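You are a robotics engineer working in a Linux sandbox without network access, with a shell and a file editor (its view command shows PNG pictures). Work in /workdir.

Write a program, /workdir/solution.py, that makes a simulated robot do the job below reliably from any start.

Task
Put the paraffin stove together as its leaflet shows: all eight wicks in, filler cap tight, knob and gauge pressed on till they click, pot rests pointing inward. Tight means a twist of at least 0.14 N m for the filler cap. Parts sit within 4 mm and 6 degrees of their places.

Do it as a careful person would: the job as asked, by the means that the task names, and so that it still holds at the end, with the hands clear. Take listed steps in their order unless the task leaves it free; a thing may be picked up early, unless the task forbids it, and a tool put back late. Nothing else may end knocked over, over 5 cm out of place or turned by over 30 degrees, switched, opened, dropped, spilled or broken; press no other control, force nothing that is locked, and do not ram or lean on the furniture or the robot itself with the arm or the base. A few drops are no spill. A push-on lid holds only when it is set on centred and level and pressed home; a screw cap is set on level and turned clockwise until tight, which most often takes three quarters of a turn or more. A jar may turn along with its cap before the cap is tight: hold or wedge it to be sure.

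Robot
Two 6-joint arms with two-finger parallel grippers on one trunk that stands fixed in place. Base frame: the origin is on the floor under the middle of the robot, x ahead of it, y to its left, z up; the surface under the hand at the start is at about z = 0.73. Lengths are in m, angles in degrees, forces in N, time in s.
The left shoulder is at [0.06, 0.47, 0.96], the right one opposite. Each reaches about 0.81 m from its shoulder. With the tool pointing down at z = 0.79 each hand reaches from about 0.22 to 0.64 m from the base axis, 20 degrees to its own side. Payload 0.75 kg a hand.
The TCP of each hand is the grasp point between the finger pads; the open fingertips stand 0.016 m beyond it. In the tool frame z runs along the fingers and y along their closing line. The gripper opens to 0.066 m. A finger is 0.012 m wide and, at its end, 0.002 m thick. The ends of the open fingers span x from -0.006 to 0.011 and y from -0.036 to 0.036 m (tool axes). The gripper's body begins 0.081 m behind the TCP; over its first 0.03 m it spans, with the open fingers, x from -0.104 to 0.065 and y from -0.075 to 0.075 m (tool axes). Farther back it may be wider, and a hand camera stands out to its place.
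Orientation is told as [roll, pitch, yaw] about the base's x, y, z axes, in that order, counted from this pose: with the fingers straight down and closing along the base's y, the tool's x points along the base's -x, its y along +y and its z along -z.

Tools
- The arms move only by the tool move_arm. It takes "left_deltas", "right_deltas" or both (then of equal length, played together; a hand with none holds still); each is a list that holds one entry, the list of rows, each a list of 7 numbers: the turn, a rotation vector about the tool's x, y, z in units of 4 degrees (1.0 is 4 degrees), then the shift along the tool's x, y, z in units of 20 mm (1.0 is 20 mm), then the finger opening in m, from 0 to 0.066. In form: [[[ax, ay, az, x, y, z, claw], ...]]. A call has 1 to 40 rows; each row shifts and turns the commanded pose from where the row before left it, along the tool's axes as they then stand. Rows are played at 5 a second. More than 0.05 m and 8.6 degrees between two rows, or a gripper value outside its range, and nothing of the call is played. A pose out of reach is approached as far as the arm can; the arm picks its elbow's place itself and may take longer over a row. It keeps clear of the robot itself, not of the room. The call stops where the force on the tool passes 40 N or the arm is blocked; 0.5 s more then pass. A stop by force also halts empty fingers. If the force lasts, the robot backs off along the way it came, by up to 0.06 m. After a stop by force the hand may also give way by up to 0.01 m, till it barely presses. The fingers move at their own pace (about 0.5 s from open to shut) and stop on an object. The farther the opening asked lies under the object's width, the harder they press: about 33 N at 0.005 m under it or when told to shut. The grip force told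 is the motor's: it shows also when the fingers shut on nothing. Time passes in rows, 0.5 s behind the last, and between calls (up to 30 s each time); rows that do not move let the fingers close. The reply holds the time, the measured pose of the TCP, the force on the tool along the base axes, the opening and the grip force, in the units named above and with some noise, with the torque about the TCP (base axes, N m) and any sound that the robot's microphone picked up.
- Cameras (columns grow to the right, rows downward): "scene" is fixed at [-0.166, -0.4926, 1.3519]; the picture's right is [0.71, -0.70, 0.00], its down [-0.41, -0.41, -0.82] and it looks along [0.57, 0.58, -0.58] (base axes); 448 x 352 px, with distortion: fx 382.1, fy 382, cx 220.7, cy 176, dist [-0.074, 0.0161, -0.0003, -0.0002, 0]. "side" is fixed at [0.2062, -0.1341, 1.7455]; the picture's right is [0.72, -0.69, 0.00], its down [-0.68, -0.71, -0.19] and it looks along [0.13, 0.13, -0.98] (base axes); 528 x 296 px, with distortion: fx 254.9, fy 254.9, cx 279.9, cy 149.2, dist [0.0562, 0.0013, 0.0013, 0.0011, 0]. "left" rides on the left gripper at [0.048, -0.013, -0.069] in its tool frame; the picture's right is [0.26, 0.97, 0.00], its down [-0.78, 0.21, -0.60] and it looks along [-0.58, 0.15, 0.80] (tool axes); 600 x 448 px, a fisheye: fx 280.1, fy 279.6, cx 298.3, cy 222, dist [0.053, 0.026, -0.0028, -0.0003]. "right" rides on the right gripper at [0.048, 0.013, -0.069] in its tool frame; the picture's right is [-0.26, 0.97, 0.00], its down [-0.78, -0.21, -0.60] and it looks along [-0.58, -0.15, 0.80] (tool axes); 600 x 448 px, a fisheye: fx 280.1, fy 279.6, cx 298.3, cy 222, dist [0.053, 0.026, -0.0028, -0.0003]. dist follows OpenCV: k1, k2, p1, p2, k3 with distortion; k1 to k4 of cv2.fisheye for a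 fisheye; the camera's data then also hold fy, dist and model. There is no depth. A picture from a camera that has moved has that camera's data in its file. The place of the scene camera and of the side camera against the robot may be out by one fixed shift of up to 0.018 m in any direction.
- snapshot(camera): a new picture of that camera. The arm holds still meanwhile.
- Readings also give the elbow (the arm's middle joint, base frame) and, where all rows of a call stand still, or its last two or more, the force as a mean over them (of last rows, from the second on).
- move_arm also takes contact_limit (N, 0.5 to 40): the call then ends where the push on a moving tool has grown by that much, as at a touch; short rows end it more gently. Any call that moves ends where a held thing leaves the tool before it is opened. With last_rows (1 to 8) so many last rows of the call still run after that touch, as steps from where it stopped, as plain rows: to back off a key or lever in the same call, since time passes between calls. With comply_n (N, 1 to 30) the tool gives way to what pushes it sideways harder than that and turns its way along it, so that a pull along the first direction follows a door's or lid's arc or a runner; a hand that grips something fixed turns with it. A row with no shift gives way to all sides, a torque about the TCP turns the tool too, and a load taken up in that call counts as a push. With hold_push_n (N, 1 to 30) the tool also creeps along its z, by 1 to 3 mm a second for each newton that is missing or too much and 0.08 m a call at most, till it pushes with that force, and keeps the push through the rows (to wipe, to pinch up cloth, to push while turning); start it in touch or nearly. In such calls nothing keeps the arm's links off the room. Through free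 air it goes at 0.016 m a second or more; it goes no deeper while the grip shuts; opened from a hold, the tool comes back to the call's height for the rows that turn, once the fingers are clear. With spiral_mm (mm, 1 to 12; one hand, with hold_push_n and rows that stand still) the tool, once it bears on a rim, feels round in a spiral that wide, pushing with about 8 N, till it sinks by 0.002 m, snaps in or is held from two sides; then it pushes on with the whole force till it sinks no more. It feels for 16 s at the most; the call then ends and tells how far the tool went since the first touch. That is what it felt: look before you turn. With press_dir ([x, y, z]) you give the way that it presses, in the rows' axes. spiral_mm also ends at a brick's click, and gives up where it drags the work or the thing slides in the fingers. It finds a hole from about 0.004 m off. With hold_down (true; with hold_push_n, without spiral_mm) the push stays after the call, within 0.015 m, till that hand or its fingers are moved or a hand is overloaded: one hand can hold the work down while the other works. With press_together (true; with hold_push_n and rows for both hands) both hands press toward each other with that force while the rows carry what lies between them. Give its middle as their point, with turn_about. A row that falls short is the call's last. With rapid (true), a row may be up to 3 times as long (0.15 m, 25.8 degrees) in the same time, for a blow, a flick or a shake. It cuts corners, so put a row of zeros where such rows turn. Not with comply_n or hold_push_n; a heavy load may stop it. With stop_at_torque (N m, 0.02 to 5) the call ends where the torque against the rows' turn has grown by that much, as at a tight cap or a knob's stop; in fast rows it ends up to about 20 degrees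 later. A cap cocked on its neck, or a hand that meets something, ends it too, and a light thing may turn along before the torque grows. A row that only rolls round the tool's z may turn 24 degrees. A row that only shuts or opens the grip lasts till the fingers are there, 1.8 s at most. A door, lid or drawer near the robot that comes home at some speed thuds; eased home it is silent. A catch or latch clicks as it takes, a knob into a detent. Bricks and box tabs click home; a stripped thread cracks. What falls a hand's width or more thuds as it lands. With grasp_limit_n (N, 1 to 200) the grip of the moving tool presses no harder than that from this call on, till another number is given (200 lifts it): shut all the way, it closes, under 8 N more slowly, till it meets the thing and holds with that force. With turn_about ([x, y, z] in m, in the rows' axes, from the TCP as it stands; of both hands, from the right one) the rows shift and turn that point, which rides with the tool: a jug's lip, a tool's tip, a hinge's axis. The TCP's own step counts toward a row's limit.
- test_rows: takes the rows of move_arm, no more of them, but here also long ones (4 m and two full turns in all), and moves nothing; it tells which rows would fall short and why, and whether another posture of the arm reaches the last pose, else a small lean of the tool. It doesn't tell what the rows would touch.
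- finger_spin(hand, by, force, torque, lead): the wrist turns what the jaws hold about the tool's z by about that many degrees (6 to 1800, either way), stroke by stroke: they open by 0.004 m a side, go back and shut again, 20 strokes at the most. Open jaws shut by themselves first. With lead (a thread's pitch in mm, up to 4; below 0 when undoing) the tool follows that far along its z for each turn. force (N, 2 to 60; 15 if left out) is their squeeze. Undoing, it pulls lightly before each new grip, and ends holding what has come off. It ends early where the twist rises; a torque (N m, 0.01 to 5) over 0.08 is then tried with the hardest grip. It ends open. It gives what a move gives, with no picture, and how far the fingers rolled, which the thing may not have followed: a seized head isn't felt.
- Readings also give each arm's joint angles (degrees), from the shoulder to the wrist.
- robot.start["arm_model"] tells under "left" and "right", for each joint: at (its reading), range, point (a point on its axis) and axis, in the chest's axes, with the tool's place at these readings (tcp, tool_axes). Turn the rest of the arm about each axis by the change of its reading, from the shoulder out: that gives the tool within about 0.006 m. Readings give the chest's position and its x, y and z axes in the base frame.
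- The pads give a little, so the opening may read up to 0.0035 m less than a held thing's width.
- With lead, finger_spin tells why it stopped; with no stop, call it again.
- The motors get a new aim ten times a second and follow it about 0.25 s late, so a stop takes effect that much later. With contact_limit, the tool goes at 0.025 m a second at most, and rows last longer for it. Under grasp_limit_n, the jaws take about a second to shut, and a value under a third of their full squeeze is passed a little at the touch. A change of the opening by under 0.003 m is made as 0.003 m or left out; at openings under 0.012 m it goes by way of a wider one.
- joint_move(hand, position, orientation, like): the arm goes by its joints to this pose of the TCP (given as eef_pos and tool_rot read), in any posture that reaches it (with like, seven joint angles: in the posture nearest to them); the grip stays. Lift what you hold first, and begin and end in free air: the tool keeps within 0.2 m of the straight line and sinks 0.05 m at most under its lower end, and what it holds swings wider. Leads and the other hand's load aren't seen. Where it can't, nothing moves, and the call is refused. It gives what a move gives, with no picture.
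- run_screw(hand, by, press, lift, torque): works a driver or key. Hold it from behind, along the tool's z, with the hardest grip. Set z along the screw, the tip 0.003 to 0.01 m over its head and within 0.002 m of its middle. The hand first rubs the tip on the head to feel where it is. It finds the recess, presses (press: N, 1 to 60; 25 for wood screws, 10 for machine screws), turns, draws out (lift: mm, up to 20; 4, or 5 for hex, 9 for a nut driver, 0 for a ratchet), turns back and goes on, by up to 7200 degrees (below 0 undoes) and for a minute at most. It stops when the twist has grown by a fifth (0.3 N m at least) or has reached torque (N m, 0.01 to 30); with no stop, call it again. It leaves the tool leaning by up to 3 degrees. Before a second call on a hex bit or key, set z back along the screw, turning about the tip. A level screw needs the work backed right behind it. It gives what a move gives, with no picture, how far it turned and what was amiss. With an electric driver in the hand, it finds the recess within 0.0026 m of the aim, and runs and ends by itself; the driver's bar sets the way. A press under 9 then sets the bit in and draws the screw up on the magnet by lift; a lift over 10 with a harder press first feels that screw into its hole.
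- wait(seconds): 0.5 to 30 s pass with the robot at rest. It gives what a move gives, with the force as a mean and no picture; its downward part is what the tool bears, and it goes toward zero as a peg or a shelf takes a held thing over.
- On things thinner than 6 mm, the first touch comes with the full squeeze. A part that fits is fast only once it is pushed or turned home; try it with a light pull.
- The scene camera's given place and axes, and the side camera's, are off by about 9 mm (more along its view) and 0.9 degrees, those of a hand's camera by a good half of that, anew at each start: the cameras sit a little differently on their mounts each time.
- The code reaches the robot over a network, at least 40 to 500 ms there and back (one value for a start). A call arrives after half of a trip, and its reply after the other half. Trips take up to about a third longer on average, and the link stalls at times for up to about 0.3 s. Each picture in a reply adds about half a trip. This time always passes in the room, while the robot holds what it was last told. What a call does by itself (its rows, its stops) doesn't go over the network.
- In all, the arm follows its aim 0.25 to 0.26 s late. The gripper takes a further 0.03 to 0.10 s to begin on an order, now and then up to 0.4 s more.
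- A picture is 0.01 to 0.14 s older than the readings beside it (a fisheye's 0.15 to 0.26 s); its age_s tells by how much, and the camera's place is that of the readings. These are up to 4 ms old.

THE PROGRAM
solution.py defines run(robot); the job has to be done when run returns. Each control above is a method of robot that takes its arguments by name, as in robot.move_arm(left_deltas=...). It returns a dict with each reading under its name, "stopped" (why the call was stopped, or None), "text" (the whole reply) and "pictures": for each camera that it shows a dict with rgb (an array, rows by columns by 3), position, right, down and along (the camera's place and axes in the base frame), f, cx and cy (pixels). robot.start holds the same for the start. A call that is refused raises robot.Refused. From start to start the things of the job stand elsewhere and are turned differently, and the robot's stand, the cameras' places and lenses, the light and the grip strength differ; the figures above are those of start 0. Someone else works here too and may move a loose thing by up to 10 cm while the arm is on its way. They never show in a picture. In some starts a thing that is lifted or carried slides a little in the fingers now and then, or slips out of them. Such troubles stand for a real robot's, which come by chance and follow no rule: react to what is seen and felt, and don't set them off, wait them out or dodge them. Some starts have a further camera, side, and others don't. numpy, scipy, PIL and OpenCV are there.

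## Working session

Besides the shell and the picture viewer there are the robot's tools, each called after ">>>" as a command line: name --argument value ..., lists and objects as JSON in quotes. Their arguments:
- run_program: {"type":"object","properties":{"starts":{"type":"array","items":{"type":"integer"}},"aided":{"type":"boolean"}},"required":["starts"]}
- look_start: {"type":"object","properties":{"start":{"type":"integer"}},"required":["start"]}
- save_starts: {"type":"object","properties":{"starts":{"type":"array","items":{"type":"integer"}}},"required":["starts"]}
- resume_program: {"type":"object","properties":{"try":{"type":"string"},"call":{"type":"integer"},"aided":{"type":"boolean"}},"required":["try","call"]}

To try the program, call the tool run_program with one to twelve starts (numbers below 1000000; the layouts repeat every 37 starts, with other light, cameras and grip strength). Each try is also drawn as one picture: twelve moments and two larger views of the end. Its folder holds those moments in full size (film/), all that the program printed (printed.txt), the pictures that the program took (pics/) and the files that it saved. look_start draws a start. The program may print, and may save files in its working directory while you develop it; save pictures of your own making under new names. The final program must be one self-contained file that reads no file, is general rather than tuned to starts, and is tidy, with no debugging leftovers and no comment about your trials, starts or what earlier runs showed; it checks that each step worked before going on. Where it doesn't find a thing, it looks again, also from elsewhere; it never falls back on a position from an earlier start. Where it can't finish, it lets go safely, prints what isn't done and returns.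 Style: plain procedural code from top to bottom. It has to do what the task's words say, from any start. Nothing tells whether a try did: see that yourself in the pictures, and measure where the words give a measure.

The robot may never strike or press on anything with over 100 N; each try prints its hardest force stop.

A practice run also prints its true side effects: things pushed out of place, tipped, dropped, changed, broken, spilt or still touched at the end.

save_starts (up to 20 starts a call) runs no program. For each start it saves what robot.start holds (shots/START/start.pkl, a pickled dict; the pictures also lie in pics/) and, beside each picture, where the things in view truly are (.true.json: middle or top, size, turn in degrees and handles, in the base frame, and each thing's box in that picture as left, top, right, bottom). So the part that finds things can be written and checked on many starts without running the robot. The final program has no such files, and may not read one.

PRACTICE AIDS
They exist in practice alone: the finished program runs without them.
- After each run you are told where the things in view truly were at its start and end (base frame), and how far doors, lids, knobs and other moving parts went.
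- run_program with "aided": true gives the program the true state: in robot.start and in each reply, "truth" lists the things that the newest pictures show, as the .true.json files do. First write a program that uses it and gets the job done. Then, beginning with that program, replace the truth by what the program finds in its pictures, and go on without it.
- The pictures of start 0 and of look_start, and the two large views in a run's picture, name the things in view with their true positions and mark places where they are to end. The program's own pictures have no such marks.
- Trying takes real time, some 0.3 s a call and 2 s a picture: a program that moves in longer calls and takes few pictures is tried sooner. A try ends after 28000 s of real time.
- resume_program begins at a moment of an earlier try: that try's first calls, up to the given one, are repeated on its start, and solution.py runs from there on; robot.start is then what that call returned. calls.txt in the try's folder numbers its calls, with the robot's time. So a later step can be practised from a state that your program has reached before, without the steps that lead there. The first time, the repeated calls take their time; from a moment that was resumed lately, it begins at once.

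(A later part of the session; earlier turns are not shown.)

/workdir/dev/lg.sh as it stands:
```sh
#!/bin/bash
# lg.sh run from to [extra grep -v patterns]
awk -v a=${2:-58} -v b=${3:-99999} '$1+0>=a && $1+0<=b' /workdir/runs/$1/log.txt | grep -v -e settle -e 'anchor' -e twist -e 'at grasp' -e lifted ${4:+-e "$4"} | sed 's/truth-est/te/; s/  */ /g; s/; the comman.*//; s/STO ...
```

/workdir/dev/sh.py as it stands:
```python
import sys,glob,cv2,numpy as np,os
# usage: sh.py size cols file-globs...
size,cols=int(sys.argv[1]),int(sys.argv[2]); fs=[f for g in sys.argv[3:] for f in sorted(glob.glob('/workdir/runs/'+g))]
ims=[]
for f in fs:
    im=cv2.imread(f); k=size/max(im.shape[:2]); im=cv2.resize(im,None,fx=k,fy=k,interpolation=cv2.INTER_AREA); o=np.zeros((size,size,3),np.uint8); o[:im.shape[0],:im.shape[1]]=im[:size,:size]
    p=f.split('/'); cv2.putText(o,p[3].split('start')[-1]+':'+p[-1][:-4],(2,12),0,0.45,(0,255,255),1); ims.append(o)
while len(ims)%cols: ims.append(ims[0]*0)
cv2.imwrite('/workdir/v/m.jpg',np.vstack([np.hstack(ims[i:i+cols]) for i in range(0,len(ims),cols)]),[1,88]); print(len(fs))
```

```bash
cd /workdir; dev/lg.sh 035_start12 425 470; echo; dev/lg.sh 035_start15 425 460; echo; dev/lg.sh 035_start17 205 225
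```

```text
 428 width 0.0497
 432 load inner sleeve 0.59/52 [-0.103 -0.369 -0.003 0.086 -0.068 0.835] te [-3. -1.7 1.2] tilt 1
 432 tank 0.78/121 [0.108 0.291 0.053 0.048]
 434 in: high 1.9 [0.05 0.039] [ 0.9 -1. 2.1]
 435 in: high -0.4 [0.966 0.407] [-3.6 4.9 -1. ]
 438 tank 0.77/148 [-0.094 -0.122 0.167 -0.077]
 438 seat inner sleeve 0.69/61 [ 0.2 -0. -0. -0.1 0.4 -2.1] te [-3. -1.6 1.8] tilt 0
 438 hop outer sleeve left cost 4.2 [ 0. -0.043 0.061] lean 0 from [0.421 0.315] to [0.357 0.111] goal [0.357 0.111]
 440 part outer sleeve 0.69/95 [ 0.001 -0.001 -0. 0.831 0.405 -0.021] te [-2.5 -2.1 0. ] tilt 0
 443 width 0.0014
 447 load outer sleeve 0.50/52 [ 0.5 -0.1 -2.1 2.4 -1.2 1.2] te [-2.2 -1.2 -0.5] tilt 1
 447 tank 0.79/183 [ 0.018 -0.145 0.122 -0.063]
 453 in: high 7.0 [ 0.4 -2.1] [-0.1 0.1 13.6]
 454 !!  3 (left hand): it sank and bears again, or is held from two sides
 455 felt [-0.5 -8.5 1.9] [-0.3 -0.1 6.6]
 458 tank 0.78/196 [ 0.025 0.197 -0.128 -0.046]
 458 seat outer sleeve 0.39/36 [ 5.6 5. -0. 1.2 1.2 5.2] te [-2.3 -3.7 1.8] tilt 10
 458 hop outer sleeve left cost 4.5 [ 0. -0.043 0.061] lean 10 from [0.357 0.111] to [0.357 0.111] goal [0.357 0.111]
 460 tank 0.74/148 [ 0.05 0.097 -0.104 -0.121]
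 460 seat outer sleeve 0.35/31 [6.1 4.8 0. 2. 1.2 4.9] te [-2.3 -3.1 2.1] tilt 10
 460 TROUBLE the outer sleeve is not where it was

 427 width 0.0064
 431 load wick 0.95/35 [ 0.123 -0.811 -0.008 0.828 0.237 -0.96 ] te [-4.3 -2. 0. ] tilt 1
 431 tank 0.79/113 [-0.06 0.194 0.236 0.581]
 437 in: high 37.6 [-0.609 0.37 ] [2.1 2.9 1.9]
 438 in: high 27.3 [-0.872 -0.297] [0.8 1.3 2.5]
 439 in: high 16.5 [-0.743 -0.316] [1.6 1.5 1.1]
 440 in: high 4.8 [-1.2 -0.5] [1.6 2. 1.8]
 441 in: high 0.5 [-0.884 0.168] [ 0.3 -1.1 5.1]
 444 tank 0.76/175 [-0.025 0.124 -0.299 0.942]
 444 seat wick 0.71/12 [-0.708 0.16 0. -0.106 -0.491 0.999] te [-4.4 -1.1 -1. ] tilt 0
 444 hop wick right cost 6.1 [0. 0. 0.054] lean 30 from [ 0.436 -0.135] to [0.395 0.113] goal [0.395 0.113]
 446 part wick 0.83/24 [-0.4 -0.3 -0. -1.6 0.9 -0. ] te [-3.8 -1.3 0. ] tilt 0
 449 width 0.0064
 453 load wick 0.84/32 [-0.8 -8.6 0. 6. -0.2 -6.5] te [-5.1 -2.1 5.7] tilt 0
 453 tank 0.77/200 [ 0.052 -0.243 0.008 0.98 ]
 453 TROUBLE the right arm does not reach along its way
 459 load wick 0.81/35 [-0.8 -4.9 0. 3.3 -0.6 -5.4] te [-5.8 -2.4 12. ] tilt 9

 205 felt [ 1.1 -2.5 0.8] [-1.5 -2.2 9.1]
 206 press 14 [ 1.9 2.8 10.7] [-70.4 -68.9 56.8]
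 207 press 21 [ 7.5 8.8 15.7] [-70.6 -68.9 56.7]
 208 press 28 [ 1.1 1.2 18.1] [-70.6 -69.3 56.4]
 209 !! heard: snap
 209 press 35 [ 8.7 10.7 26.5] [-70.5 -69.3 55.8]
 213 tank 0.75/124 [-0.9 -2.4 -1.6 0.1]
 213 seat knob 0.92/33 [-0.3 -1.6 -0. 0.4 0.1 0.2] 
 213 hop wick right cost 5.0 [0. 0. 0.054] lean 20 from [ 0.371 -0.206] to [0.348 0.08 ] goal [0.348 0.08 ]
 215 part wick 0.90/26 [-0.5 -0.4 0. 0.1 1.2 -0. ] te [-1.3 1.9 0. ] tilt 0
 218 width 0.0066
 222 load wick 0.88/35 [-2. -8.4 0. 3.9 -0.9 -7.6] te [-1.3 2.5 6.4] tilt 1
 222 tank 0.79/186 [ 0.036 0.283 0.363 -0.209]
 222 TROUBLE the right arm does not reach along its way
```

View /workdir/runs/035_start12/film.png

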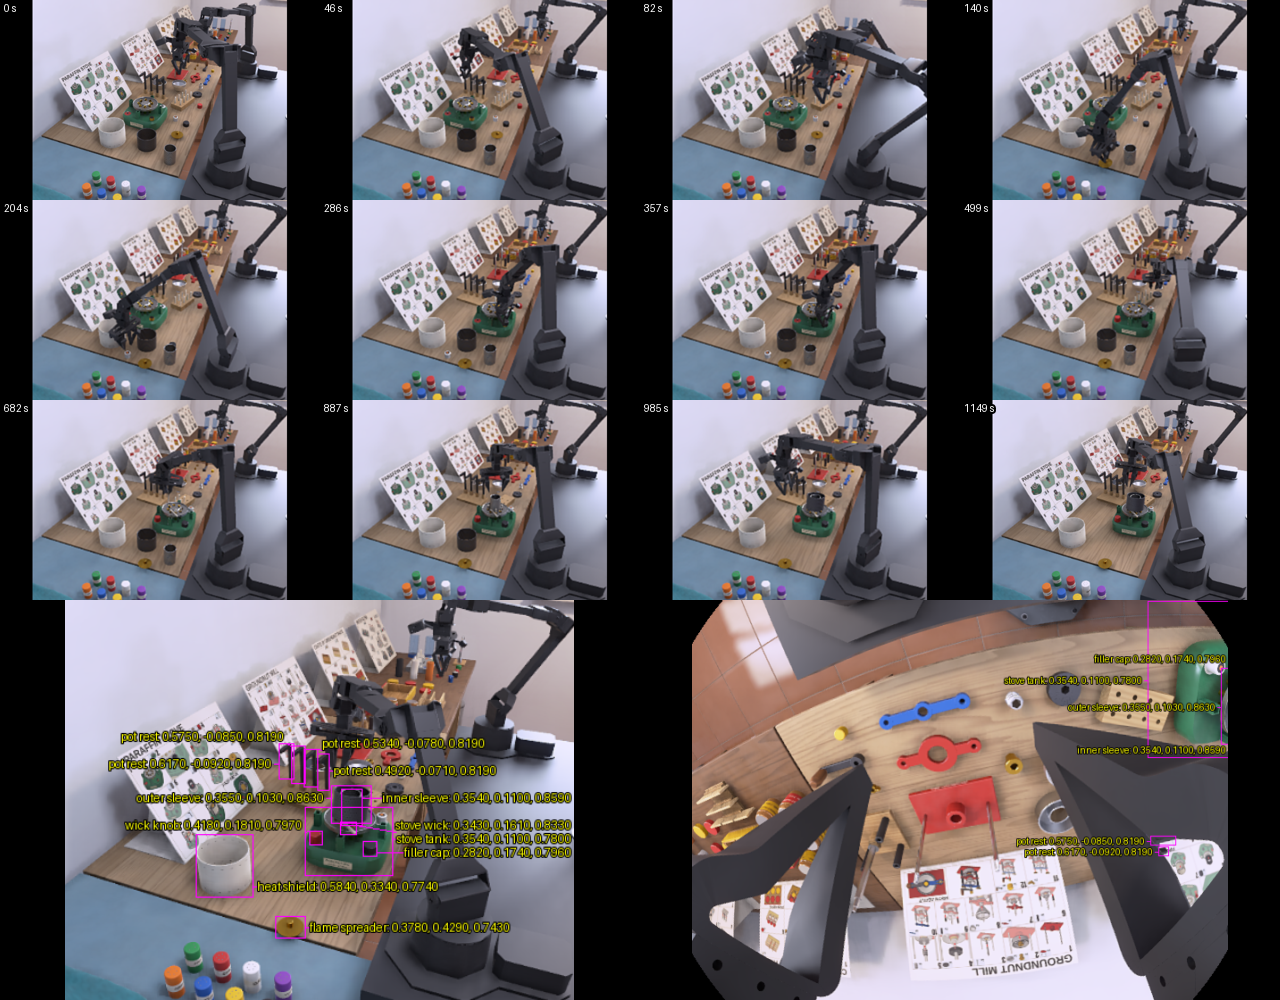

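```bash
cd /workdir; grep -h -e 'load wick' -e 'seat wick' -e 'hop wick' -e 'felt' runs/035_start12/log.txt | sed 's/truth-est/te/; s/  */ /g' | cut -c1-130; echo; grep -h 'load wick' runs/035_start*/log.txt | sed 's/truth-est/te/; s/  */ /g' | python3 -c "
import sys,re
for l in sys.stdin:
    v=[float(x) for x in re.findall(r'\[([^\]]*)\]',l)[0].split()]
    if abs(v[5])>2 or abs(v[1])>2.5: print(l.rstrip()[:120])
"; grep -h 'load wick' runs/035_start*/log.txt | wc -l
```

```text
 205 felt [-0.234 -0.328 0.1 ] [0. 1.1 9.1]
 226 felt [0.4 0.1 1.6] [-0.6 0.2 7.4]
 234 hop wick left cost 5.8 [0. 0. 0.054] lean 30 from [ 0.338 -0.144] to [0.342 0.142] goal [0.342 0.142]
 243 load wick 0.72/26 [ 0.5 -2.3 0. 2.2 0.3 -0.5] te [-0.6 -1.1 -0.5] tilt 1
 254 seat wick 0.88/15 [ 0. -0.3 0. 0.1 -0.4 -1.9] te [-2.5 -1.2 1.9] tilt 0
 254 hop wick left cost 6.8 [0. 0. 0.054] lean 40 from [ 0.374 -0.154] to [0.368 0.144] goal [0.368 0.144]
 263 load wick 0.51/19 [ 0.6 -0.2 -0. -0.1 0.4 -1.7] te [-2.9 -5.7 1.3] tilt 1
 270 felt [ 1.1 -3.2 40.2] [-1.2 0.1 6.3]
 273 seat wick 0.35/6 [ 0.2 0.9 -0. -0.2 0.2 30.2] te [-11.2 26.3 -14.2] tilt 92
 273 hop wick left cost 4.0 [0. 0. 0.054] lean 0 from [0.368 0.144] to [0.368 0.144] goal [0.368 0.144]
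 275 seat wick 0.94/17 [ 6.1 -1.2 0. -0.1 3.7 -8.3] te [-29.2 -3.6 8.5] tilt 0
 282 load wick 0.65/24 [-0.8 5.7 0. -8.3 -0.9 -3.1] te [-22.5 15.1 30.8] tilt 88
 292 seat wick 0.82/14 [ 1.5 -1.8 -0. 0.5 0.3 -9.4] te [-28.3 -2.9 9.4] tilt 0
 292 hop wick left cost 5.4 [0. 0. 0.054] lean 20 from [ 0.352 -0.106] to [0.325 0.123] goal [0.325 0.123]
 301 load wick 0.69/25 [ 0.7 -1.9 -0. 1.8 0.5 -0.5] te [-1.4 -1.4 -0.3] tilt 1
 311 seat wick 1.00/17 [-0.1 -0.4 -0. 0.2 -0.9 -1.7] te [-3.4 -1.4 1.7] tilt 0
 311 hop wick left cost 5.6 [0. 0. 0.054] lean 30 from [ 0.385 -0.119] to [0.388 0.127] goal [0.388 0.127]
 320 load wick 0.78/28 [ 0.6 -2.4 -0. 2.1 0.4 -0.5] te [-2.5 -3.3 -0.3] tilt 1
 329 seat wick 0.88/15 [-0.5 -0.3 0. 0.2 -0.2 -1.4] te [-2.7 -1.6 1.4] tilt 0
 329 hop wick left cost 4.8 [0. 0. 0.054] lean 20 from [ 0.361 -0.073] to [0.389 0.101] goal [0.389 0.101]
 338 load wick 0.97/35 [ 0.9 -1.6 -0. 1.3 0.9 -0.5] te [-2.2 -2. 0.2] tilt 1
 347 seat wick 0.82/14 [-0. -0.2 -0. 0.1 -0.4 -1.9] te [-3.5 -1.4 1.9] tilt 0
 347 hop wick left cost 5.4 [0. 0. 0.054] lean 20 from [ 0.394 -0.083] to [0.371 0.081] goal [0.371 0.081]
 356 load wick 0.97/35 [ 1. -1.4 -0. 1.2 0.9 -0.4] te [-2.9 -2.5 0. ] tilt 1
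 368 seat wick 1.00/17 [ 0.5 -0.2 -0. 0. 0.3 -1.7] te [-3.5 -1.3 1.7] tilt 0
 368 hop wick left cost 4.3 [0. 0. 0.054] lean 10 from [ 0.37 -0.037] to [0.346 0.08 ] goal [0.346 0.08 ]
 377 load wick 1.00/34 [ 0.1 -1.1 0. 0.5 0. -0.7] te [-3.3 -1.5 0.1] tilt 0
 386 seat wick 0.94/16 [ 0.8 -0.3 -0. 0.1 0.1 -1.8] te [-3.6 -1.2 1.8] tilt 0
 386 hop wick left cost 4.7 [0. 0. 0.054] lean 20 from [ 0.404 -0.048] to [0.326 0.097] goal [0.326 0.097]
 396 load wick 0.97/34 [ 0.3 -1.5 -0. 1.3 0.1 -0.3] te [-2.6 -2.7 0.1] tilt 1
 405 seat wick 0.94/16 [ 0.2 -0.3 -0. 0.1 0.1 -1.5] te [-3.5 -1.8 1.5] tilt 0
 455 felt [-0.5 -8.5 1.9] [-0.3 -0.1 6.6]

 282 load wick 0.65/24 [-0.8 5.7 0. -8.3 -0.9 -3.1] te [-22.5 15.1 30.8] tilt 88
 307 load wick 0.82/28 [ 1.5 -4.4 0. 3.2 0.8 -3.1] te [-2.4 2.5 2.6] tilt 1
 324 load wick 0.85/28 [ 1. -3.5 -0.1 1.7 0.1 -3.6] te [-1.4 3.6 2.4] tilt 0
 361 load wick 0.84/27 [ 1.4 -4. -0.1 1.4 0.1 -3.1] te [-0.3 3.4 3.2] tilt 0
 453 load wick 0.84/32 [-0.8 -8.6 0. 6. -0.2 -6.5] te [-5.1 -2.1 5.7] tilt 0
 459 load wick 0.81/35 [-0.8 -4.9 0. 3.3 -0.6 -5.4] te [-5.8 -2.4 12. ] tilt 9
 314 load wick 0.94/33 [-0.3 -4. 0. 2.7 -0. -3.3] te [-0.7 7.3 2.3] tilt 0
 335 load wick 0.92/34 [-0.8 -6.7 0. 3.7 -0.3 -5.9] te [-0.1 6.6 5.7] tilt 1
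 353 load wick 0.87/34 [-0.6 -8.4 0.1 5.1 -0. -6.4] te [0.2 7.2 5.7] tilt 0
 388 load wick 0.76/28 [-1.1 -6.1 0. 2.4 -0. -4.3] te [1.5 7.2 3.8] tilt 0
 424 load wick 0.83/29 [-0.9 -3.4 0. 1.7 -0.2 -3.4] te [0.3 6.4 3.1] tilt 1
 222 load wick 0.88/35 [-2. -8.4 0. 3.9 -0.9 -7.6] te [-1.3 2.5 6.4] tilt 1
 228 load wick 0.93/41 [-1. -2.2 -0.1 1.1 -0.5 -3.2] te [-0.6 3.4 8.9] tilt 9
 267 load wick 0.89/33 [-0.4 -3. 0. 2.7 -0.3 -2.2] te [-1.8 0.4 1.9] tilt 1
 308 load wick 0.59/24 [ -1.9 5.3 -0. -8. -2. -11.2] te [-0.2 -3.5 12.6] tilt 1
 390 load wick 0.92/34 [ 0.8 -4.4 0. 1.3 0.4 -3.9] te [-0.4 2. 3.8] tilt 0
 302 load wick 1.00/34 [-0.5 -4.3 0.1 3.4 0.2 -2.7] te [ 2.9 -0.1 3.3] tilt 1
 322 load wick 1.00/34 [-1. -2.9 0. 1.8 -0.5 -3.1] te [ 2.8 -0.7 4.2] tilt 1
 341 load wick 0.86/31 [-1.1 -6.5 0.1 4.4 -0.3 -5.4] te [3.3 0.5 5.8] tilt 1
 378 load wick 0.94/33 [-2.1 -5.9 0.1 3.4 -0.9 -4.7] te [3.9 0.4 5.7] tilt 0
 384 load wick 0.88/36 [-0.9 -4.6 0.2 2.2 -0.3 -4.2] te [4.3 1.2 9.3] tilt 6
 402 load wick 0.94/34 [-0.2 -2.7 0. 1.9 -0. -2.9] te [-4.3 -6.5 5.6] tilt 1
 466 load wick 0.97/34 [-0.4 -4. 0. 2.6 -0.1 -3.2] te [-4.5 -5.1 5.3] tilt 1
 340 load wick 0.75/27 [ 1.1 -2.8 -0. 2.6 0.7 -0.5] te [ 4.4 -3.4 -0.4] tilt 1
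 313 load wick 0.91/32 [-0.9 -3.9 0.1 2.8 -0.4 -2.8] te [-0.7 -0. 2.6] tilt 0
 333 load wick 0.92/33 [-0.5 -3.5 0. 2.5 -0.1 -2.8] te [-0.6 -0.7 3.1] tilt 0
 351 load wick 0.97/32 [-1.3 -3.7 0.1 2.8 -0.8 -2.1] te [-0.8 -0.9 3.2] tilt 1
 371 load wick 0.83/30 [-0.8 -3.9 0. 3. -0.4 -2.6] te [-0.8 -1. 3. ] tilt 0
 428 load wick 0.83/29 [-0.9 -3. 0. 1.3 -0.7 -3.3] te [-1. 0. 3.2] tilt 0
78
```

```bash
cd /workdir; python3 dev/sh.py 330 4 '035_start15/show/0453_load*' '035_start15/show/0431_load*' '035_start17/show/0222_load*' '035_start16/show/0353_load*' '035_start12/show/0263_load*' '035_start18/show/0308_load*' '035_start20/show/0378_load*' '035_start12/show/0356_load*'; cat dev/refit.py
```

```text
8
exec(open('/workdir/dev/env.py').read())
import re,os
ims=[]; out=[]; cur=[None]
def LOG(*a): out.append(' '.join(np.array2string(x,precision=1,suppress_small=True) if isinstance(x,np.ndarray) else str(x) for x in a))
def SHOW(view,frame,of,tag):
    if tag=='tank': return
    U=pixels_of(view,apply(frame,of(apply(inverse(frame),view.camera[:3,3]),view)[:,:3]))
    crop=int(np.clip(np.ptp(U,axis=0).max()*3*1.2,200,1340)) if len(U) else 300
    im=cv2.resize(draw(view,frame,of,3,crop),(260,260),interpolation=cv2.INTER_AREA); cv2.putText(im,cur[0],(2,12),0,0.4,(0,255,255),1); ims.append(im); cur.append((view,frame,of))
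def TRUTH(kind,frame):
    names={'wick':'stove wick'}; c=apply(frame,{'pot rest':[.0225,0,.074],'flame spreader':[0,0,.013]}.get(kind) or [0,0,SHAPES[kind].height/2])
    T=[t for t in (V.truth or []) if t['name']==names.get(kind,kind) or (kind in('cap','gauge','knob') and kind in t['name'])]
    if not T: return ''
    t=min(T,key=lambda t:length(t['centre']-c)); return 'te %s tilt %s'%(np.round((t['centre']-c)*1000,1),t['tilt'])
def cases(runs,kind,tags='part|load|seat'):
    for run in runs:
        for l in open('/workdir/runs/%s/log.txt'%run):
            m=re.match(r'\s*(\d+)\s+(%s) (%s) (\d\.\d+)/(\d+)'%(tags,kind),l)
            if m: yield run,int(m[1]),m[2],m[3],float(m[4]),int(m[5])
def refit(run,n,tag,kind,fix=None):
    global V
    V=v=view_at(run,n); cur[0]='%s:%d %s'%(run.split('start')[1],n,tag); tip=apply(v.tool,[0,0,0.05])
    part=arms[v.hand].load if tag=='load' else min([p for p in world.parts if p.kind==kind],key=lambda p:length(apply(p.pose,[0,0,height_of(kind)])-tip))
    if fix: fix(part,tag)
    if tag=='seat': check_tank(v)
    ok=check_load(v.hand,v) if tag=='load' else (check_seat if tag=='seat' else check_part)(part,v)
    return ok,re.sub(' +',' ',out[-1])
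def sheet(cols=5):
    while len(ims)%cols: ims.append(ims[0]*0)
    cv2.imwrite('/workdir/v/m.jpg',np.vstack([np.hstack(ims[i:i+cols]) for i in range(0,len(ims),cols)]),[1,88])
```

View /workdir/v/m.jpg

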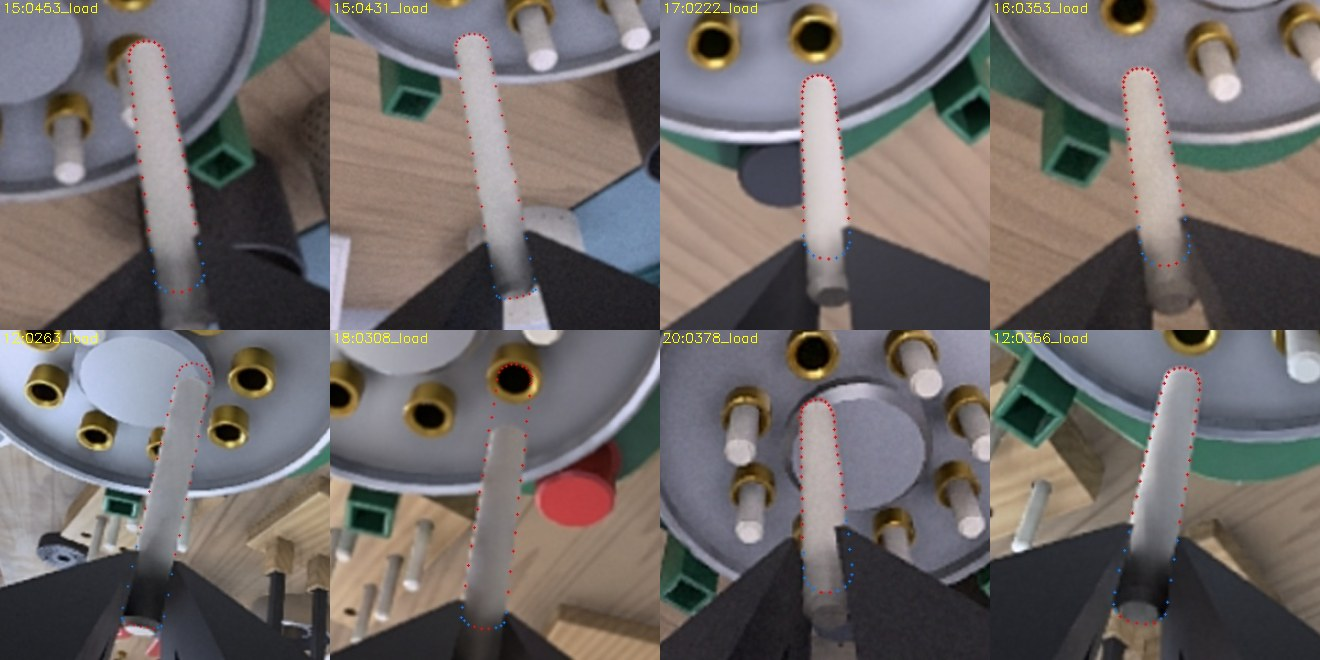

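```bash
cd /workdir; dev/lg.sh 035_start14 640 666 | grep -v ' tank '; echo; dev/lg.sh 035_start19 660 692| grep -v ' tank '; echo; dev/lg.sh 035_start20 560 591| grep -v ' tank '; echo; dev/lg.sh 035_start21 610 679| grep -v ' tank '
```

```text
 642 seat pot rest 0.74/109 [ 0.026 -0.125 -0.527 0.66 0.181 -0.803] te [-2.9 3.4 1.1] tilt 1
 642 hop pot rest right cost 7.9 [0. 0. 0.113] lean 52 from [ 0.535 -0.13 ] to [0.434 0.123] goal [0.434 0.123]
 645 part pot rest 0.67/77 [-0. -0.3 5.7 3.8 4.8 -0.6] te [8.1 2.4 1.1] tilt 3
 648 width 0.0092
 652 load pot rest 0.90/47 [-1.8 -0.1 -1.2 1. -4. -1.3] te [-1.2 8.5 1.3] tilt 1
 657 in: high 38.3 [2.5 3.3] [3.8 1.9 8.4]
 659 felt [ 1.6 3.5 35.6] [-1.7 -1. 7.1]
 661 !! heard: thud
 662 seat pot rest 0.35/49 [ 3. -0.2 7.2 -0.5 2.7 1.3] te [-58.9 72.9 -2. ] tilt 1
 662 hop pot rest left cost 4.0 [0.002 0. 0.134] lean 0 from [0.433 0.117] to [0.433 0.117] goal [0.433 0.117]
 665 seat pot rest 0.21/26 [ -3.8 1.6 -16. -0.6 -2.9 -0.9] te [-58.2 62.5 0.8] tilt 1
 665 TROUBLE the pot rest is not where it was

 660 width 0.0092
 664 load pot rest 0.67/63 [ 0.3 -0.9 -0.6 0.9 1.1 -1. ] te [-144.2 163.3 5.6] tilt 1
 668 in: high 28.8 [ 3.6 -3.5] [-0.6 0.8 7.2]
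 670 felt [-3.9 -3.8 27.1] [-0.1 1.5 7.2]
 672 load pot rest 0.69/82 [-0.7 0.3 2.2 0.4 -3.3 1.2] te [-146.7 161.3 3.9] tilt 1
 676 in: high 28.7 [ 3.1 -2.9] [-0.5 1.1 5. ]
 678 felt [-0.3 3. 26.4] [-0.5 0.6 6.7]
 680 load pot rest 0.69/82 [ 0.5 1. 0.1 -0.5 1.2 1.6] te [-146.4 161.6 1.9] tilt 1
 684 in: high 28.5 [ 2.8 -2.6] [-0.2 0.4 5.6]
 685 !!  3 (left hand): it sank and bears again, or is held from two sides
 686 felt [-0.6 -6.7 -2.8] [0.2 0.4 5.2]
 689 part pot rest 0.31/39 [ 0.4 -0. 0.6 -4.5 9. 0.6] te [-138.6 169.1 40.6] tilt 1
 689 hop pot rest left cost 5.8 [0.002 0. 0.134] lean 30 from [ 0.496 -0.041] to [0.427 0.205] goal [0.427 0.205]
 691 part pot rest 0.26/38 [ 0.3 2. -0.5 0.8 -11.2 0.8] te [-156.4 156.2 41.6] tilt 1
 691 TROUBLE the pot rest is not where it was

 563 in: high 36.3 [1.9 1.3] [ 0.6 -0.4 1. ]
 564 in: high 30.0 [1.5 2.5] [2.2 2.5 1.6]
 565 in: high 24.7 [1.4 2.7] [1.5 1.7 1.1]
 568 seat pot rest 0.65/91 [ 1. 0.6 1.8 -1.1 1.7 10.6] te [ 3.7 0.2 -11.1] tilt 2
 568 hop pot rest left cost 4.8 [0.002 0. 0.134] lean 20 from [0.468 0.068] to [0.467 0.07 ] goal [0.467 0.07 ]
 571 seat pot rest 0.70/83 [-0.7 -0.3 0.2 0.7 -0.7 -3. ] te [ 3.9 -0.2 2.2] tilt 2
 574 width 0.0095
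 578 load pot rest 0.60/64 [ 0.5 -1.3 1.5 5. 0.7 1.9] te [5.8 0.9 0.3] tilt 0
 583 in: high 38.5 [ 3.7 -2.4] [ 1.1 -3.2 11.9]
 585 felt [ 1. -7. 35.9] [-0.2 0.6 7.6]
 588 seat pot rest 0.23/28 [ 0. 0.5 2.4 -0.8 0.2 33.4] te [-60.5 58.9 -32.9] tilt 1
 588 hop pot rest left cost 5.4 [0.002 0. 0.134] lean 30 from [0.468 0.069] to [0.468 0.069] goal [0.468 0.069]
 590 seat pot rest 0.29/31 [ 0.8 -0.5 0.3 -0.6 0.6 39.2] te [-60.6 57.5 -39.1] tilt 1
 590 TROUBLE the pot rest is not where it was

 610 load flame spreader 1.00/26 [-0.083 0.236 -0. 0.072 -0.023 -0.838] te [-4.4 -4.8 1.1] tilt 0
 614 in: high 3.1 [ 0.135 -0.722] [ 1.1 -1.3 1.8]
 615 in: high -1.0 [ 0.41 -0.632] [ 2.7 -0.8 4.3]
 618 seat flame spreader 1.00/35 [ 0.314 -0.041 -0. 0.646 -0.176 -0.696] te [-4.6 -4.7 0.7] tilt 0
 618 hop pot rest right cost 10.2 [0.002 0. 0.134] lean 10 from [ 0.437 -0.177] to [0.359 0.002] goal [0.356 0.17 ]
 621 part pot rest 0.77/119 [-0.2 0. -2.4 -0.1 0.1 -0.1] te [-5.2 -3.9 0.5] tilt 3
 624 width 0.0093
 628 load pot rest 0.55/80 [-0.1 0.8 -0.2 -1.8 -0. 1.1] te [-3.9 -3.2 2. ] tilt 1
 631 in: high 38.5 [1.3 2.3] [3.5 5. 8.3]
 632 !!  3 (right hand): it sank and bears again, or is held from two sides
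 633 felt [-0.3 2.6 -1.6] [-0.5 -1.1 6.6]
 636 seat pot rest 0.60/89 [-0.5 0.9 -0.2 -0.7 -0.8 -2.7] te [-4.5 -4.4 2.3] tilt 1
 636 hop pot rest left cost 5.6 [0.002 0. 0.134] lean 10 from [0.359 0.002] to [0.357 0.17 ] goal [0.357 0.17 ]
 639 seat pot rest 0.68/83 [-0.1 -0.4 -1. 0.9 -0.6 -3.5] te [-5.5 -4.4 2.7] tilt 1
 642 width 0.0093
 647 load pot rest 0.52/68 [ 0.369 -0.985 -0.73 0.898 0.493 -0.169] te [-3.3 -4. 2.6] tilt 1
 651 in: high 35.6 [ 1.7 -1.4] [ 1.5 -2.5 12.7]
 652 in: high 35.2 [ 4. -5.2] [ 1.8 -4.6 18.8]
 655 seat pot rest 0.25/33 [-1.6 0.8 -3.4 -0.3 -2.8 -0.2] te [ 0.4 -14.8 30.9] tilt 20
 655 hop pot rest left cost 4.0 [0.002 0. 0.134] lean 0 from [0.358 0.17 ] to [0.358 0.17 ] goal [0.358 0.17 ]
 657 seat pot rest 0.57/77 [ 1.7 2.7 6.1 -2.7 -0.1 -12.8] te [ -1.9 -14.9 44.3] tilt 20
 660 width 0.0090
 664 load pot rest 0.51/65 [ 2.1 2.4 5.7 -2. 3.9 5.1] te [ -5.5 -12.1 40.5] tilt 16
 669 in: high 33.6 [ 0.372 -0.445] [ 0.2 -1. 2. ]
 670 in: high 25.1 [ 0.692 -0.395] [ 0.6 -0.9 1.2]
 671 in: high 16.3 [ 0.9 -0.243] [-0.4 -1.4 0.6]
 672 in: high 7.5 [ 1.5 -0.7] [ 1. -0.9 1.6]
 673 in: high 0.5 [ 1.5 -0.7] [ 1.3 -0.6 1.1]
 676 seat pot rest 0.28/41 [-2.3 1.4 -4.4 -0.5 -1.9 3.6] te [ -61. 106.7 -127.7] tilt 90
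 676 hop pot rest left cost 4.3 [0.002 0. 0.134] lean 10 from [0.358 0.17 ] to [0.358 0.17 ] goal [0.358 0.17 ]
 678 seat pot rest 0.24/35 [-0.3 -0.6 -2.8 0.3 -0. 2.6] te [ -60.8 105.1 -127.5] tilt 90
 678 TROUBLE the pot rest is not where it was
```

```bash
cd /workdir; dev/lg.sh 035_start22 505 584 | grep -v ' tank '; echo; dev/lg.sh 035_start23 515 543; echo; dev/lg.sh 035_start16 548 578
```

```text
 507 load flame spreader 0.96/24 [ 0.1 -0.3 -0. 0.6 -0. -2.3] te [ 4.9 -2.6 1.5] tilt 1
 509 in: high 2.0 [-0.091 -0.348] [ 0.6 -1.3 1.9]
 510 in: high -0.9 [ 1. -0.5] [ 0.2 -1.3 5.7]
 513 seat flame spreader 0.97/37 [ 0. -0.3 -0. 1.2 0. -0.9] te [ 5.5 -2.1 0.9] tilt 0
 513 hop pot rest right cost 10.3 [0.002 0. 0.134] lean 30 from [ 0.498 -0.097] to [0.27 0.096] goal [0.328 0.2 ]
 516 part pot rest 0.88/122 [-0. -0.3 -1.8 2.9 0.3 0.1] te [ 5.2 -1.7 0.4] tilt 3
 519 width 0.0091
 523 load pot rest 0.66/89 [-0.4 0.9 -0.6 -2.5 -0.8 1. ] te [ 7.1 -1.9 1.1] tilt 0
 527 in: high 36.8 [-0.543 0.538] [1.4 9.1 0.6]
 528 !!  3 (right hand): it sank and bears again, or is held from two sides
 529 felt [ 1.3 -1.5 -0.7] [-1.2 -0.3 5.4]
 532 seat pot rest 0.72/107 [ 0.9 -0.2 -0.4 0.2 0. -1.5] te [ 5.4 -1.9 1.7] tilt 1
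 532 hop pot rest left cost 4.1 [0.002 0. 0.134] lean 0 from [0.27 0.096] to [0.327 0.2 ] goal [0.327 0.2 ]
 535 seat pot rest 0.70/104 [ 0.9 -0.2 -0.2 0.6 -0.5 -2.6] te [ 4.4 -1.7 2.9] tilt 1
 538 width 0.0095
 542 load pot rest 0.63/93 [-0.5 0.8 0.2 -1.7 -1.4 1.2] te [ 5.2 -2. 1.4] tilt 1
 548 in: high 32.0 [ 0.541 -0.715] [ 0.3 -0.7 1.4]
 549 in: high 21.8 [ 0.5 -1.1] [ 1.9 -1.4 0.9]
 550 in: high 11.0 [ 0.563 -0.798] [ 0.7 -0.5 1.8]
 551 in: high 0.3 [ 0.4 -1.1] [ 0.1 -0.7 1.3]
 554 seat pot rest 0.59/88 [ 0.8 -0.1 -0. 0.5 2.3 -2.3] te [ 4.6 -2.1 2.6] tilt 0
 554 hop pot rest right cost 9.7 [0.002 0. 0.134] lean 30 from [ 0.54 -0.103] to [0.373 0.038] goal [0.431 0.142]
 557 part pot rest 0.76/117 [-0. -0.1 -1.9 -0.9 0.2 0. ] te [ 5.4 -1.2 0.3] tilt 3
 560 width 0.0091
 564 load pot rest 0.69/109 [ 0. -0.4 -0.1 1.5 -0.2 0.1] te [ 5.8 -2.1 0.8] tilt 0
 568 in: high 36.4 [1.7 1.7] [2.2 3.3 4.4]
 569 in: high 25.5 [1.5 0.5] [0.6 1.8 0.4]
 570 in: high 16.1 [1.1 0.9] [ 0.3 -1. 1.1]
 571 in: high 7.2 [0.7 1.4] [0.6 0.1 0.6]
 572 in: high 1.0 [1. 1.] [2.1 0.9 1.9]
 575 seat pot rest 0.72/106 [-0.1 1.5 -0.3 -1.3 0.3 -0.8] te [ 5.1 -1.8 0.7] tilt 2
 575 hop pot rest left cost 4.2 [0.002 0. 0.134] lean 0 from [0.375 0.036] to [0.432 0.142] goal [0.432 0.142]
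 578 seat pot rest 0.56/73 [-0.5 0.2 0.6 0.2 -1.1 -1.3] te [ 5.3 -2.4 0.7] tilt 2
 581 width 0.0095
 582 route spare -16.6
 582 TROUBLE there is no clear way for the left arm
 584 Traceback (most recent call last):

 518 in: high 40.4 [2.6 5.5] [ 3.6 3.6 14.6]
 520 felt [-1.1 7.8 37.5] [-0.7 0.1 8. ]
 522 load pot rest 0.79/99 [ 1.2 3.1 1. -4.1 1.8 1.5] te [-0.9 -1.4 1.4] tilt 3
 522 tank 0.67/129 [-0.012 -0.225 -0.294 0.099]
 527 in: high 33.4 [-0.438 0.064] [-0.2 -0.6 0.2]
 528 in: high 22.6 [-0.037 -0.288] [1.5 1.5 1.3]
 529 in: high 13.0 [-0.453 0.253] [0.8 0.9 0.8]
 530 in: high 4.1 [0.2 1.2] [-0.8 1.1 1.2]
 531 in: high 0.8 [0.124 0.852] [ 0.7 -0.1 1.9]
 534 tank 0.69/140 [-0.39 -0.634 0.505 0.172]
 534 seat pot rest 0.69/102 [ 0. 0.1 -0.1 -0.4 -0.8 -2.2] te [-1.2 -1.5 2.5] tilt 0
 534 hop pot rest left cost 4.8 [0.002 0. 0.134] lean 20 from [ 0.369 -0.027] to [0.454 0.055] goal [0.454 0.055]
 537 tank 0.95/95 [ 0.3 1.1 -0.1 0.3]
 537 seat pot rest 0.66/77 [-0.109 -0.418 -0.234 -0.226 -0.867 -0.181] te [-0.3 -1.2 0.3] tilt 0
 540 width 0.0094
 541 route spare -14.0
 541 TROUBLE there is no clear way for the left arm
 543 Traceback (most recent call last):

 549 tank 0.66/189 [ 0.212 -0.092 -0.145 -0.022]
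 549 seat flame spreader 1.00/36 [-0.217 -0.086 0. 0.394 -0.006 0.257] te [ 0. 5.8 -0.3] tilt 0
 549 hop pot rest right cost 8.6 [0.002 0. 0.134] lean 50 from [ 0.472 -0.254] to [0.457 0.054] goal [0.457 0.054]
 552 part pot rest 0.76/111 [ 0.1 0.5 -0.2 2.4 -1.2 0.4] te [2.5 5.3 0.4] tilt 3
 555 width 0.0094
 556 route spare -7.1
 559 load pot rest 0.56/58 [ 0. 0.3 1.1 0.3 -0.1 -0.4] te [ 1.5 7.1 -0.3] tilt 1
 559 tank 0.95/21 [ 0.001 -0.749 0.017 0.054]
 559 TROUBLE the tank is not where it was
 562 route spare -11.4
 565 load pot rest 0.58/62 [-0.008 0.054 -0.252 -0.025 0.038 -0.076] te [2.5 5.5 1. ] tilt 2
 568 in: high 21.4 [0.2 1. ] [0.1 1.4 0.8]
 569 in: high 11.5 [0.651 0.969] [0.3 0.5 1.5]
 570 in: high 1.2 [-0.154 0.476] [-1. 0.3 1.2]
 571 in: high 0.2 [0.497 0.548] [0.8 1.4 0.7]
 574 part pot rest 0.56/81 [ 1. -1.1 -0.5 4.4 1.2 0.4] te [ 2.7 2.7 -0.2] tilt 3
 575 TROUBLE the right arm does not reach along its way
 578 TROUBLE the right arm does not reach along its way
 578 Traceback (most recent call last):
```

```bash
cd /workdir; dev/lg.sh 035_start23 505 518; python3 dev/sh.py 420 3 '035_start14/show/0652_load*' '035_start19/show/0664_load*' '035_start20/show/0578_load*' '035_start21/show/0647_load*' '035_start21/show/0628_load*' '035_start23/show/051[3-5]_load*'
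```

```text
 506 part pot rest 0.73/113 [ 0.1 -0.1 -0.5 -1.1 0.1 -0.1] te [-0.5 1.1 0.4] tilt 3
 509 width 0.0094
 513 load pot rest 0.81/94 [-0.4 0.6 -0.4 -3.2 -0.1 1.5] te [-0.5 3.3 -0.9] tilt 0
 513 tank 0.69/128 [-0.088 -0.251 -0.556 0.012]
 518 in: high 40.4 [2.6 5.5] [ 3.6 3.6 14.6]
6
```

View /workdir/v/m.jpg

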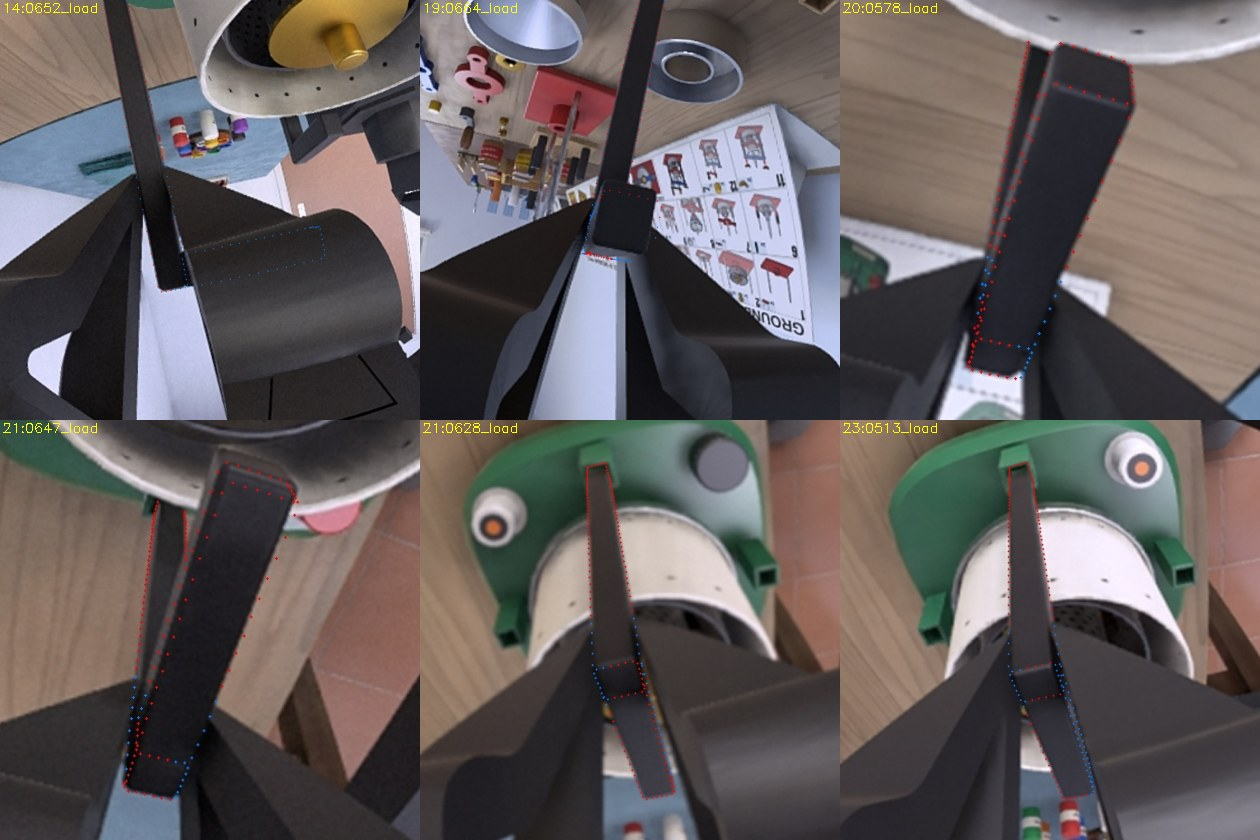

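```bash
cd /workdir; dev/lg.sh 035_start14 452 495 | grep -v ' tank 0'; echo; dev/lg.sh 035_start21 180 320 | grep -v -e '!!  3' -e again -e width| cut -c1-125
```

```text
 453 seat outer sleeve 0.81/73 [ 0.27 -0.095 0. 0.563 0.589 0.495] te [-1.8 3.2 -0.8] tilt 0
 453 hop heat shield left cost 4.0 [ 0. -0.059 0.076] lean 0 from [0.585 0.321] to [0.349 0.127] goal [0.349 0.127]
 455 part heat shield 0.94/163 [ 0. 0. -0. -1.1 0.9 -0.3] te [-4.4 5.6 0.3] tilt 0
 458 width 0.0020
 460 !!  6 (left hand): the held thing left the tool
 461 TROUBLE the left arm was stopped: stopped in row 6 (left hand): the held thing left the tool
 491 again: pot rest 0.69 [ 0. 0. -0.]
 491 again: heat shield [ -50.9 -124.9]
 491 again: flame spreader [0. 0.]
 491 hop heat shield left cost 4.0 [0. 0.059 0.076] lean 0 from [0.533 0.197] to [0.349 0.127] goal [0.349 0.127]
 494 part heat shield 0.98/172 [ 0. 0. 0. 0.9 -1.1 -0.9] te [-3.4 4.6 0.9] tilt 0

 181 part gauge 0.87/40 [ 0. 0. 0. 0.068 -0.339 -0.089] 
 188 load gauge 0.78/25 [ 0.8 1.4 0. -0.6 0.3 -0.3] 
 188 tank 0.64/47 [-0.098 -0.711 0.048 -0.034]
 193 felt [ 0.6 -0.8 4.8] [-0.9 1.6 7.5]
 195 load gauge 0.94/32 [ 1. 12.7 -0. -3. 0. 1.3] 
 195 tank 0.71/47 [ 0.2 -1.2 -0.7 0.2]
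 200 felt [-0. -0.2 4.3] [-2.3 3.7 9.9]
 202 load gauge 0.68/23 [-0.2 6.2 0. -1.4 -0.2 0.5] 
 202 tank 0.54/39 [ 0.4 -1.5 -0.6 -0. ]
 204 TROUBLE the left arm does not reach along its way
 209 load gauge 0.71/24 [ 0.304 0.751 -0.004 -0.35 0.136 -0.032] 
 211 in: high 0.1 [ 0.1 -1.1] [-1. 6.9 4.2]
 214 part gauge 0.85/39 [ 0. -0. 0. 0.778 -0.836 -0.329] 
 243 tank 0.83/178 [ 0.109 0.56 -0.192 0.03 ]
 243 hop gauge right cost 5.1 [0. 0. 0.011] lean 20 from [ 0.294 -0.114] to [0.434 0.018] goal [0.434 0.018]
 245 part gauge 1.00/46 [ 0. 0. 0. -0.7 -1.6 -0.1] 
 252 load gauge 0.91/29 [-0.228 0.42 0.008 -0.117 0.134 -0.346] te [-4.7 -3.9 1. ] tilt 0
 252 tank 0.83/69 [-0.041 0.689 -0.146 -0.947]
 257 felt [-0.1 -0.7 1.1] [-0.7 0.1 5.9]
 258 press 14 [ 6.6 8.9 12.3] [68.7 67.5 56.4]
 259 press 21 [ 8.8 11.7 14.9] [69.1 67.4 56.4]
 260 !! heard: snap
 260 press 28 [12.8 15.5 21.1] [69.7 67.6 55.5]
 264 tank 0.87/92 [-0.6 0.4 -0.3 -1.1]
 264 seat gauge 0.98/45 [ 0.1 0.9 -0. -0.2 0.2 -1.1] te [-4.6 -4.8 1.2] tilt 0
 264 hop knob left cost 7.9 [0. 0. 0.011] lean 40 from [0.653 0.183] to [0.29 0.145] goal [0.29 0.145]
 267 part knob 0.82/28 [ 0. -0. 0. -0.311 0.424 -0.05 ] te [-2.7 -7.4 0.5] tilt 0
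 276 TROUBLE the fingers missed the knob
 306 tank 0.86/220 [ 0.3 1.4 -0.7 -0.2]
 306 hop knob left cost 9.6 [0. 0. 0.011] lean 50 from [0.673 0.163] to [0.29 0.145] goal [0.29 0.145]
 309 part knob 0.83/30 [-0. -0. 0. -0.538 0.996 -0.099] 
 316 load knob 0.96/24 [-0.1 -2. -0. 0.4 -0.1 0.1] 
 316 tank 0.50/52 [ 2.3 -3.9 4. -0.6]
 316 TROUBLE the tank is not where it was
```

```bash
cd /workdir; dev/lg.sh 035_start15 240 276 | grep -v -e '!!  3' -e width| cut -c1-125; echo; dev/lg.sh 035_start16 205 262 | grep -v -e '!!  3' -e width| cut -c1-125; dev/lg.sh 035_start13 55 90 | cut -c1-150
```

```text
 244 load gauge 0.79/26 [-0.775 0.439 -0.035 -0.6 -0.507 0.557] 
 244 tank 0.79/45 [-0.112 -0.587 0.151 -0.242]
 252 felt [ 0.7 -0.8 5. ] [0.4 0.1 7.2]
 254 load gauge 0.94/31 [ 0. 11.7 -0. -2.6 0.1 1. ] 
 254 tank 0.86/43 [ 0.2 -1.3 -1.6 -0.2]
 261 felt [ 0.5 -0.5 5.3] [-1.3 1.7 7.2]
 263 load gauge 0.50/17 [-0.7 8.9 0. -1.7 -0.2 0.6] 
 263 tank 0.90/36 [ 0.3 -1.9 -0.5 -0.1]
 268 felt [-0.4 -0. 5.5] [-2.7 2.9 9.6]
 270 load gauge 0.47/16 [ 0.5 10.1 -0. -1.5 0.4 0.7] 
 270 tank 0.78/31 [-0.161 -0.143 -0.063 -0.156]
 274 felt [-4.9 2.8 4.1] [-2.2 2.3 8.7]
 275 TROUBLE the gauge does not go in

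 210 load gauge 0.73/24 [-0.7 1.4 -0. -0.9 -0.2 -0.1] 
 210 tank 0.62/47 [ 0.226 -0.224 0.203 0.169]
 215 felt [ 0.1 -0.8 3.1] [-0.6 1.3 6.7]
 217 load gauge 0.94/30 [ 1.2 7.6 -0. -1.9 0.3 1. ] 
 217 tank 0.72/48 [ 0.8 -3.9 -1.2 0.5]
 223 felt [ 0.2 -0.2 1.9] [-1.3 1.6 7. ]
 224 press 14 [ 6.8 -8.7 7.8] [67.9 68.2 57.4]
 225 press 21 [ 11.8 -14.4 13.1] [67.5 68.2 57. ]
 226 press 28 [ 13.8 -17.9 17.8] [66.9 67.6 57.2]
 227 press 35 [ 18.2 -22.2 25.5] [66.2 67.1 56.9]
 228 !!  2 (left hand): the force on the tool passed its limit at 40 N (the readings are from after the stop)
 233 tank 0.57/61 [ 0.4 -1.1 -0.8 0.3]
 233 seat gauge 0.78/35 [ 0.2 1.3 -0. -0.1 -0.5 1. ] 
 233 hop gauge right cost 4.8 [0. 0. 0.011] lean 20 from [ 0.45 -0.006] to [ 0.45 -0.006] goal [ 0.45 -0.006]
 236 tank 0.71/77 [-0.383 -0.034 -0.642 0.457]
 236 seat gauge 0.98/45 [-1.2 -0.9 -0. 0.1 -0.2 0.7] 
 243 load gauge 0.62/20 [ 0.1 -1.8 -0.1 -0. -0.5 -0.8] 
 243 tank 0.69/53 [ 0.114 -0.051 0.213 0.045]
 250 felt [-2.3 -2.9 -1.3] [-0.8 -0.9 6.7]
 251 press 14 [ 3.5 4.6 10.6] [69.9 65.5 54.7]
 252 press 21 [ 7.5 9.3 15.3] [69.9 65.5 54.6]
 253 !! heard: snap
 253 press 28 [11.9 12.6 22. ] [70.1 65.1 53.3]
 257 tank 0.73/92 [-2.7 3. -0.6 0.4]
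 257 seat gauge 0.91/42 [ 0.7 1.2 0. -0.1 0.2 -0.3] 
 257 hop knob right cost 7.0 [0. 0. 0.011] lean 30 from [ 0.345 -0.271] to [0.303 0.115] goal [0.303 0.115]
 259 part knob 0.83/30 [-0. -0. -0. 0.703 0.179 -0.165] 
 57 calibration [0.9 2.8 1.5 1.3 1.6 1.6 1.5 1.7 2.5 2. 1.6 2.1 2.9 2.8 4.2 3.4 3.5 4.7 2.6] (array([-0.32014836, -0.07248286, -0.04952841, 1.85645907
 57 racks [0.63, 0.6]
 57 haul [0.507 0.041 0.507 0.041 0.39 0.017]
 57 hop cap left cost 4.1 [0. 0. 0.009] lean 0 from [0.325 0.097] to [0.379 0.362] goal [0.379 0.362]
 59 part cap 0.97/35 [-0. -0. -0. 1.3 0.2 -0. ] 
 63 width 0.0310
 67 load cap 0.91/21 [-0. -1.8 -0. 0.3 0.1 0.1] 
 70 in: high 1.7 [ 2.3 -1. ] [-4.1 0.7 12.1]
 73 part cap 1.00/36 [-0. -0. -0. 3. -0.8 0.1] 
 73 haul [0.507 0.041 0.507 0.041 0.39 0.017]
 73 hop knob left cost 4.4 [0. 0. 0.011] lean 10 from [ 0.369 -0.035] to [0.479 0.352] goal [0.479 0.352]
 75 part knob 1.00/36 [-0. -0. -0. -0.559 0.867 -0.157] 
 78 width 0.0266
 82 load knob 1.00/24 [-0.6 0.3 0. -0.8 0.2 -1.9] 
 84 in: high 0.3 [ 1.6 -0.2] [-2.3 1.5 3.7]
 87 part knob 0.92/33 [ 0. -0. -0. 1.3 -0.8 -0. ] 
 87 haul [0.507 0.041 0.507 0.041 0.39 0.017]
 87 TROUBLE there is no room to set the gauge aside
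```

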